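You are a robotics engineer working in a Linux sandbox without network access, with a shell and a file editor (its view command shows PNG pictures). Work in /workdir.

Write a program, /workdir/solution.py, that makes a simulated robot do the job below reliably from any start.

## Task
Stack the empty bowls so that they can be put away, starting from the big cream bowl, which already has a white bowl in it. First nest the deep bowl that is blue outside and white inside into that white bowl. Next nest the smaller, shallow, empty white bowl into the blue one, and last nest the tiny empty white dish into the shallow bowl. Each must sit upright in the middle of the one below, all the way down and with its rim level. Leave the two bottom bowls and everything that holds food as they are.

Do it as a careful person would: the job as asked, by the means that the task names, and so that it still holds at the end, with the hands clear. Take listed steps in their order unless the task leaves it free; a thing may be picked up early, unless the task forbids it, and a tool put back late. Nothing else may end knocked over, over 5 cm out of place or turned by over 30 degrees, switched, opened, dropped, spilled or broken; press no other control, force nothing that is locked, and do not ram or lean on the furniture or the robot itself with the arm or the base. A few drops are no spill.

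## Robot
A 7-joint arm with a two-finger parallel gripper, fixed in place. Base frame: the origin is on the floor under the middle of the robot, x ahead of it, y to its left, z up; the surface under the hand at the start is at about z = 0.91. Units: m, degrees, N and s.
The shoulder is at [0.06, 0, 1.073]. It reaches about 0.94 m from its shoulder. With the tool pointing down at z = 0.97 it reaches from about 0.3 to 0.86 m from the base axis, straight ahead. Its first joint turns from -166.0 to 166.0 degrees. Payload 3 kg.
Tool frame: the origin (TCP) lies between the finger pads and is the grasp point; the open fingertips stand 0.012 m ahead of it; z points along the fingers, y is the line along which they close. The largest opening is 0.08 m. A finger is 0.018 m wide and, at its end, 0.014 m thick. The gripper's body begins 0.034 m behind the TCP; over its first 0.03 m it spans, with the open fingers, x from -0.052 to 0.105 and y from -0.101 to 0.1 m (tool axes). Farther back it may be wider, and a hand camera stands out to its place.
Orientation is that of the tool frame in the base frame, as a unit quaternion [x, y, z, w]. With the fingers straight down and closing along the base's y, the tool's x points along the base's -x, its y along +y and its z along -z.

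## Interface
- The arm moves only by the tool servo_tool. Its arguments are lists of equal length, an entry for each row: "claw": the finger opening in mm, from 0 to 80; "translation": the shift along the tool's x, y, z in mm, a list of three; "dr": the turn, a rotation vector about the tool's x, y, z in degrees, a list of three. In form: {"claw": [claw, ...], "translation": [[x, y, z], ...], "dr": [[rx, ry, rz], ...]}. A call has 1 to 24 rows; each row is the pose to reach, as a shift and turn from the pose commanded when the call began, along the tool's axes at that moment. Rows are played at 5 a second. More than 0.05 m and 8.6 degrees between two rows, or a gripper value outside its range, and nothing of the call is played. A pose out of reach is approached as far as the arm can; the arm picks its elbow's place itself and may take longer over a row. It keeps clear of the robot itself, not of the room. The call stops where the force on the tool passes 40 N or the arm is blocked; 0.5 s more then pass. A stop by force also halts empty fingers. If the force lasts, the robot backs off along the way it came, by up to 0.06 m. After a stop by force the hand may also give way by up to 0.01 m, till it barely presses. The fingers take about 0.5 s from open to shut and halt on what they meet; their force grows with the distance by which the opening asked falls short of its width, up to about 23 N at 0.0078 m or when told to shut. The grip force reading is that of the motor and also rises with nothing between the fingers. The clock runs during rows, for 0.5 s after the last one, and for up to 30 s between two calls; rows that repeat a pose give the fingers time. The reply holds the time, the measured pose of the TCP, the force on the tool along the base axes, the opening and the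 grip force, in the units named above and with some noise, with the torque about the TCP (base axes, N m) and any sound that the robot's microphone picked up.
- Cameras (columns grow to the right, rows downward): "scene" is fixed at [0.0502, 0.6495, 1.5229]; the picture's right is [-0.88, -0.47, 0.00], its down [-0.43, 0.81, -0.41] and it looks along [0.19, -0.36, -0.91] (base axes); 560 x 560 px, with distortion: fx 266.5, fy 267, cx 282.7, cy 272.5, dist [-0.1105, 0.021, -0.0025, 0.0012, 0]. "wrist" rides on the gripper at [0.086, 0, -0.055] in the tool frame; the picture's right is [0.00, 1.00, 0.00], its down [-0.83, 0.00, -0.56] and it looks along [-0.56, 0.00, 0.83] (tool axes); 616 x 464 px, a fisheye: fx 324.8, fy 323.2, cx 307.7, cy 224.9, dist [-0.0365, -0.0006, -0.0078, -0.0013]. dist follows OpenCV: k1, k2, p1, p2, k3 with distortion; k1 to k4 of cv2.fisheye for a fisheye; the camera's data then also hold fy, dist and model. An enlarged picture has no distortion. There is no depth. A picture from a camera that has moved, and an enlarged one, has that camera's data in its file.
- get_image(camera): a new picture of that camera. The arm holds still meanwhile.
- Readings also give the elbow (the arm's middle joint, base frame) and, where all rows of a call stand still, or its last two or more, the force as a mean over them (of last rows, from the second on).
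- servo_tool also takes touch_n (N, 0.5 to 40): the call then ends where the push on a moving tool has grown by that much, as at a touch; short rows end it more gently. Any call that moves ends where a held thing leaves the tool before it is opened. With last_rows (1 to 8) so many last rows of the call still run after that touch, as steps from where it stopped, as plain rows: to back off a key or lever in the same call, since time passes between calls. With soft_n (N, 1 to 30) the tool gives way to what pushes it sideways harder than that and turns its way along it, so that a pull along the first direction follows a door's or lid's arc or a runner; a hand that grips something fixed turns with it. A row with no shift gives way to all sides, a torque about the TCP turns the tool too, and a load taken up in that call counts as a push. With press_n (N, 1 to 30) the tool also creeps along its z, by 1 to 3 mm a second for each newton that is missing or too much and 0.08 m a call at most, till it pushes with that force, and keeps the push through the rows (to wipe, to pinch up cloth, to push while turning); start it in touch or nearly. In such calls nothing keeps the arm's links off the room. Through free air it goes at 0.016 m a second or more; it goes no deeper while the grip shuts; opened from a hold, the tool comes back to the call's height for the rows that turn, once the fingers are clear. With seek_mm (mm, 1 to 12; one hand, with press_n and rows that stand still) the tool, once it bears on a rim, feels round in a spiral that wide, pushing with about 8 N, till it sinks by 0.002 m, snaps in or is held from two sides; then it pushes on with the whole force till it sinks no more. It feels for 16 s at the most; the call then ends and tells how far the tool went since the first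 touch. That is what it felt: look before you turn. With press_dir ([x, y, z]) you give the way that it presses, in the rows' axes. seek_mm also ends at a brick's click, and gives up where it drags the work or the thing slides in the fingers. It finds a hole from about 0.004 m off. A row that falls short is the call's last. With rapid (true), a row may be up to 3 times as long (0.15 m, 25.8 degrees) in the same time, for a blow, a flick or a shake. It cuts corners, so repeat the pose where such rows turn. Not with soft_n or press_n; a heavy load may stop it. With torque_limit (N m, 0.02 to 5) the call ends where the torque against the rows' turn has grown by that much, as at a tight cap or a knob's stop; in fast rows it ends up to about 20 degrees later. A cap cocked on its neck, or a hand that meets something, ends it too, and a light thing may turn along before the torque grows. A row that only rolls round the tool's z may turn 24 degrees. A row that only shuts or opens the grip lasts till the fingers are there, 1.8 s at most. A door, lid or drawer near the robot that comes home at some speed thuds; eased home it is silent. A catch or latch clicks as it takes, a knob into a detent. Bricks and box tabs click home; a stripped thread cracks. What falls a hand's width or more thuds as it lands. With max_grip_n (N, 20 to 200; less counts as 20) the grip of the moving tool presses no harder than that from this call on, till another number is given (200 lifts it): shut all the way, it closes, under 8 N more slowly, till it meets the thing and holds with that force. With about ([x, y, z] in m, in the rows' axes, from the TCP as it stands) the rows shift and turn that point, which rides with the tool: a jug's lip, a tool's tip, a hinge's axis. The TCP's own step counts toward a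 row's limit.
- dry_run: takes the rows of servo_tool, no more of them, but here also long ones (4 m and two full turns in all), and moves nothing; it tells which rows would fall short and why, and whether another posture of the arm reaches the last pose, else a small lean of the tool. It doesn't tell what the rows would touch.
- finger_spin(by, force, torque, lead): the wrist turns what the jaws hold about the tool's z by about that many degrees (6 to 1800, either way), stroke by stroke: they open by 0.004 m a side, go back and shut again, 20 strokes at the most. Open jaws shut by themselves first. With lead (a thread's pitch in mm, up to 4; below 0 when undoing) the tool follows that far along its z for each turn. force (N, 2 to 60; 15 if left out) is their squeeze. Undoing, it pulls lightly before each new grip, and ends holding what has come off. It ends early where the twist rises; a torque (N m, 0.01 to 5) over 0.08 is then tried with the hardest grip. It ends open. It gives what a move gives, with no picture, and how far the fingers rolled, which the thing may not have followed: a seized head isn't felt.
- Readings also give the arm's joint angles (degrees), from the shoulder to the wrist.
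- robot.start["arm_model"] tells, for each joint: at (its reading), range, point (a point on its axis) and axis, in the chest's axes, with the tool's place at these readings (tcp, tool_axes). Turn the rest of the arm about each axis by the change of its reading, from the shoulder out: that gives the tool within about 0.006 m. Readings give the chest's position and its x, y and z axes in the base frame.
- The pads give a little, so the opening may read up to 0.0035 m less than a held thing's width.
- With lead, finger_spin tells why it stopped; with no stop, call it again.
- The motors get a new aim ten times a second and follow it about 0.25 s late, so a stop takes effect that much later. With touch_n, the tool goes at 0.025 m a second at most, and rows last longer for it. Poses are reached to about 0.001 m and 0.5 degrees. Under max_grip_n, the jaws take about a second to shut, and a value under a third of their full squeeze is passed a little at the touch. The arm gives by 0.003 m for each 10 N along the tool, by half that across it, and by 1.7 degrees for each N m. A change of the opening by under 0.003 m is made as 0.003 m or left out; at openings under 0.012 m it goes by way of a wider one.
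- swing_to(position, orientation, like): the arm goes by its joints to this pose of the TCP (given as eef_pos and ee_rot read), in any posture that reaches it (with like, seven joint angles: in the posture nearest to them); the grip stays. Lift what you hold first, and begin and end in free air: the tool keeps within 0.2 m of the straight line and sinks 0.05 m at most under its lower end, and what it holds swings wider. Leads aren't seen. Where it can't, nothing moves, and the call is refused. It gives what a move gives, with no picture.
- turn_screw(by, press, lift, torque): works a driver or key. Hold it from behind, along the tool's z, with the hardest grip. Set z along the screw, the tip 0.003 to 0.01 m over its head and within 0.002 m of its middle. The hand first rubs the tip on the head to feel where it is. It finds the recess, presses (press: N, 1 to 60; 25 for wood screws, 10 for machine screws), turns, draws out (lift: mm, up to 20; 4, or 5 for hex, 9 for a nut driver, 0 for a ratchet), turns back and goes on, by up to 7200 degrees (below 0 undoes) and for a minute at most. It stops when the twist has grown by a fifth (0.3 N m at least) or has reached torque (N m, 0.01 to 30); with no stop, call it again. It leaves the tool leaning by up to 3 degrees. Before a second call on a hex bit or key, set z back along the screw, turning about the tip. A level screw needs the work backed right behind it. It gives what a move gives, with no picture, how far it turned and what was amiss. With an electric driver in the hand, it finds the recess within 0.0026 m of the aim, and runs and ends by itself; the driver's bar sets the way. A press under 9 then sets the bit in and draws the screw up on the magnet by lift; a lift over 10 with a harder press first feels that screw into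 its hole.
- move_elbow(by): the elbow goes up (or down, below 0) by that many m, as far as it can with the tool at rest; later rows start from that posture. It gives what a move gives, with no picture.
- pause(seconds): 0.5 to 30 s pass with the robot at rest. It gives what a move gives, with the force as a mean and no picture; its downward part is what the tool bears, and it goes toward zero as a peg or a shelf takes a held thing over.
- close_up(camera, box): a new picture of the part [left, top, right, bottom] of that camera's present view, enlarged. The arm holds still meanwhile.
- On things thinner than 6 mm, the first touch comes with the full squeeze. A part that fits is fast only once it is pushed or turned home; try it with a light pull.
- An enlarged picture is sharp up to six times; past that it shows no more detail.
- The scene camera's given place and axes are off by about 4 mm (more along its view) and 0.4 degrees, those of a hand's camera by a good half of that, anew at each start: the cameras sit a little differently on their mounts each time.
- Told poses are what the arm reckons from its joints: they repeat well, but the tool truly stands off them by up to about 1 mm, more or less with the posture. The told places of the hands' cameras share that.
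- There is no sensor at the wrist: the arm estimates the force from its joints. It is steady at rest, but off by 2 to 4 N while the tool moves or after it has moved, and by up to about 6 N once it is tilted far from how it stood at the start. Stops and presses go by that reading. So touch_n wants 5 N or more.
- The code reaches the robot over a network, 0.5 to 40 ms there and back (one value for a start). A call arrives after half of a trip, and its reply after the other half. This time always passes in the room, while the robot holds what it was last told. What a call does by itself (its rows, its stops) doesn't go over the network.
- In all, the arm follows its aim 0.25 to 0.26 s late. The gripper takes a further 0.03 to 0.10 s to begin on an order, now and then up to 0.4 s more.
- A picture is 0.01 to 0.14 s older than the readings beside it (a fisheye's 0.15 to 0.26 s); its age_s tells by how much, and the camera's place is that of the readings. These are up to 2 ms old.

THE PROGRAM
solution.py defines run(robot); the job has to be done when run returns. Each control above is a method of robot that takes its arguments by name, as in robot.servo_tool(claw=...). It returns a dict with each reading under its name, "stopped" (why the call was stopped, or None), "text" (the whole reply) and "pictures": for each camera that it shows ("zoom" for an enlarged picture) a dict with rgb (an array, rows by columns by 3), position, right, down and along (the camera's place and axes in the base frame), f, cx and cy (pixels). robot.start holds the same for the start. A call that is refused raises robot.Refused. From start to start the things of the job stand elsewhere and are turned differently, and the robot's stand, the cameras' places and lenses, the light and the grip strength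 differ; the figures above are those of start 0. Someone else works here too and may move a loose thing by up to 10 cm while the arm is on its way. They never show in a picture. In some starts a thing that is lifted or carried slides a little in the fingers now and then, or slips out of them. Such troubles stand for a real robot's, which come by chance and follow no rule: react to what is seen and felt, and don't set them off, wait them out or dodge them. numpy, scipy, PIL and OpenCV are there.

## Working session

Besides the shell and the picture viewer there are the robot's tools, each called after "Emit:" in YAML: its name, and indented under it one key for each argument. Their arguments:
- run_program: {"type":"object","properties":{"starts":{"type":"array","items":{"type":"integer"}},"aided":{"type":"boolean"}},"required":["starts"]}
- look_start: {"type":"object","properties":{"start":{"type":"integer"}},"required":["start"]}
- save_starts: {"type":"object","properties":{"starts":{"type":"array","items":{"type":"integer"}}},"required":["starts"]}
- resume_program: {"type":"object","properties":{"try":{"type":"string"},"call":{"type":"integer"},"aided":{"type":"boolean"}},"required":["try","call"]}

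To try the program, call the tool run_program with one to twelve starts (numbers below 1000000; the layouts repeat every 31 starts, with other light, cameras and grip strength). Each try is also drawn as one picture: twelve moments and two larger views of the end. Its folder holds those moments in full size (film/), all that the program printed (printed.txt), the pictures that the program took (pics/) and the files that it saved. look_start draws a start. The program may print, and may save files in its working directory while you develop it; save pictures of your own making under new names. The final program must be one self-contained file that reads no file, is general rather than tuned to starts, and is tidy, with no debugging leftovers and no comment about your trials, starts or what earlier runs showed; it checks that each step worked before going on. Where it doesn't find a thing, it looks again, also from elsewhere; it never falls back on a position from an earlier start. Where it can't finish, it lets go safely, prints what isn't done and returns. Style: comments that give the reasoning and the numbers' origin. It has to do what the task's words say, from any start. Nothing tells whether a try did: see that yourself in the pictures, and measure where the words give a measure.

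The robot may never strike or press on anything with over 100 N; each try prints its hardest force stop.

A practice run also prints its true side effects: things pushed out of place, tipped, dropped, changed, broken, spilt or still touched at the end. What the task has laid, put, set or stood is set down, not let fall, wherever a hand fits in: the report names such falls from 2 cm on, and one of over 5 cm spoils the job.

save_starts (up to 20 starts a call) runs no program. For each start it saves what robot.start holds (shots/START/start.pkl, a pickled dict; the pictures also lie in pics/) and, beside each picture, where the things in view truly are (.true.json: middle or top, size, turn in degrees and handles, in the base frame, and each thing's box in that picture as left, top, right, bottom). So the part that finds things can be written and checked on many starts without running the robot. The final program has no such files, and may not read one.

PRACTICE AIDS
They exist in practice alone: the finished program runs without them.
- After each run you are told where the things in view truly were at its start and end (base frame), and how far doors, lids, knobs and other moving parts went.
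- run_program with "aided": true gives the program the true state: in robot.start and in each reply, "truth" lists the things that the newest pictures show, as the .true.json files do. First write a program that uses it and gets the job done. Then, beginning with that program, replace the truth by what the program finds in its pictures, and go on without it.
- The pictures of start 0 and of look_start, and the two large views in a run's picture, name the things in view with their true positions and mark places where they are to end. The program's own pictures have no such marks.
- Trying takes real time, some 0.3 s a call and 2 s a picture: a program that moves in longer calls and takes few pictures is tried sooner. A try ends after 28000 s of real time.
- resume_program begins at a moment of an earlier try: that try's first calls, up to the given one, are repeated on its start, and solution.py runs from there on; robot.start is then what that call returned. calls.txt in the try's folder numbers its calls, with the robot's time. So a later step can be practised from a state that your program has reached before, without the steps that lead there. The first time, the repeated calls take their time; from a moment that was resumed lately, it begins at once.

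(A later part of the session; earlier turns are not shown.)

View /tmp/retries_041.png

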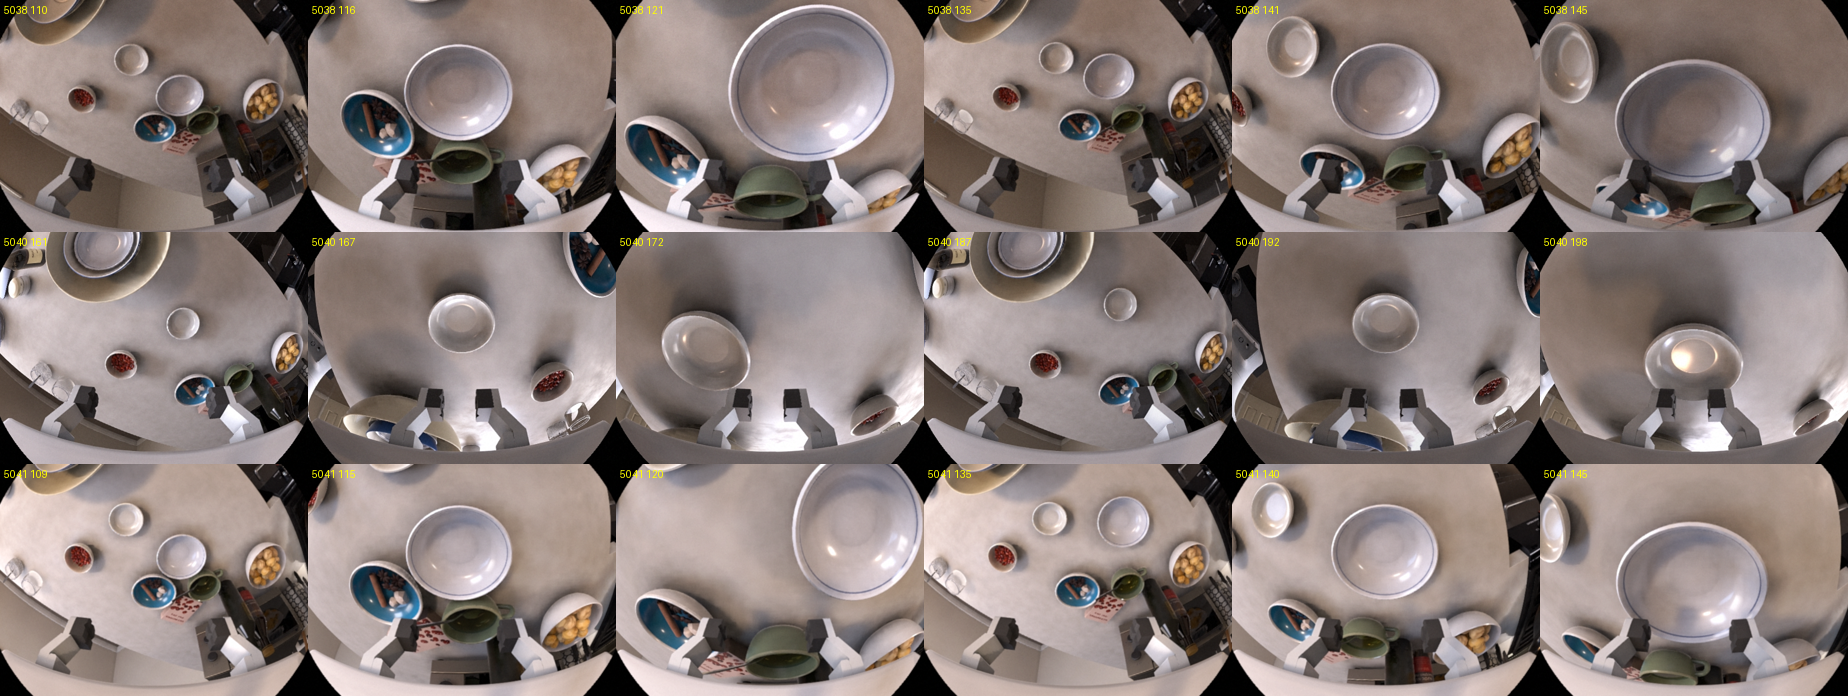

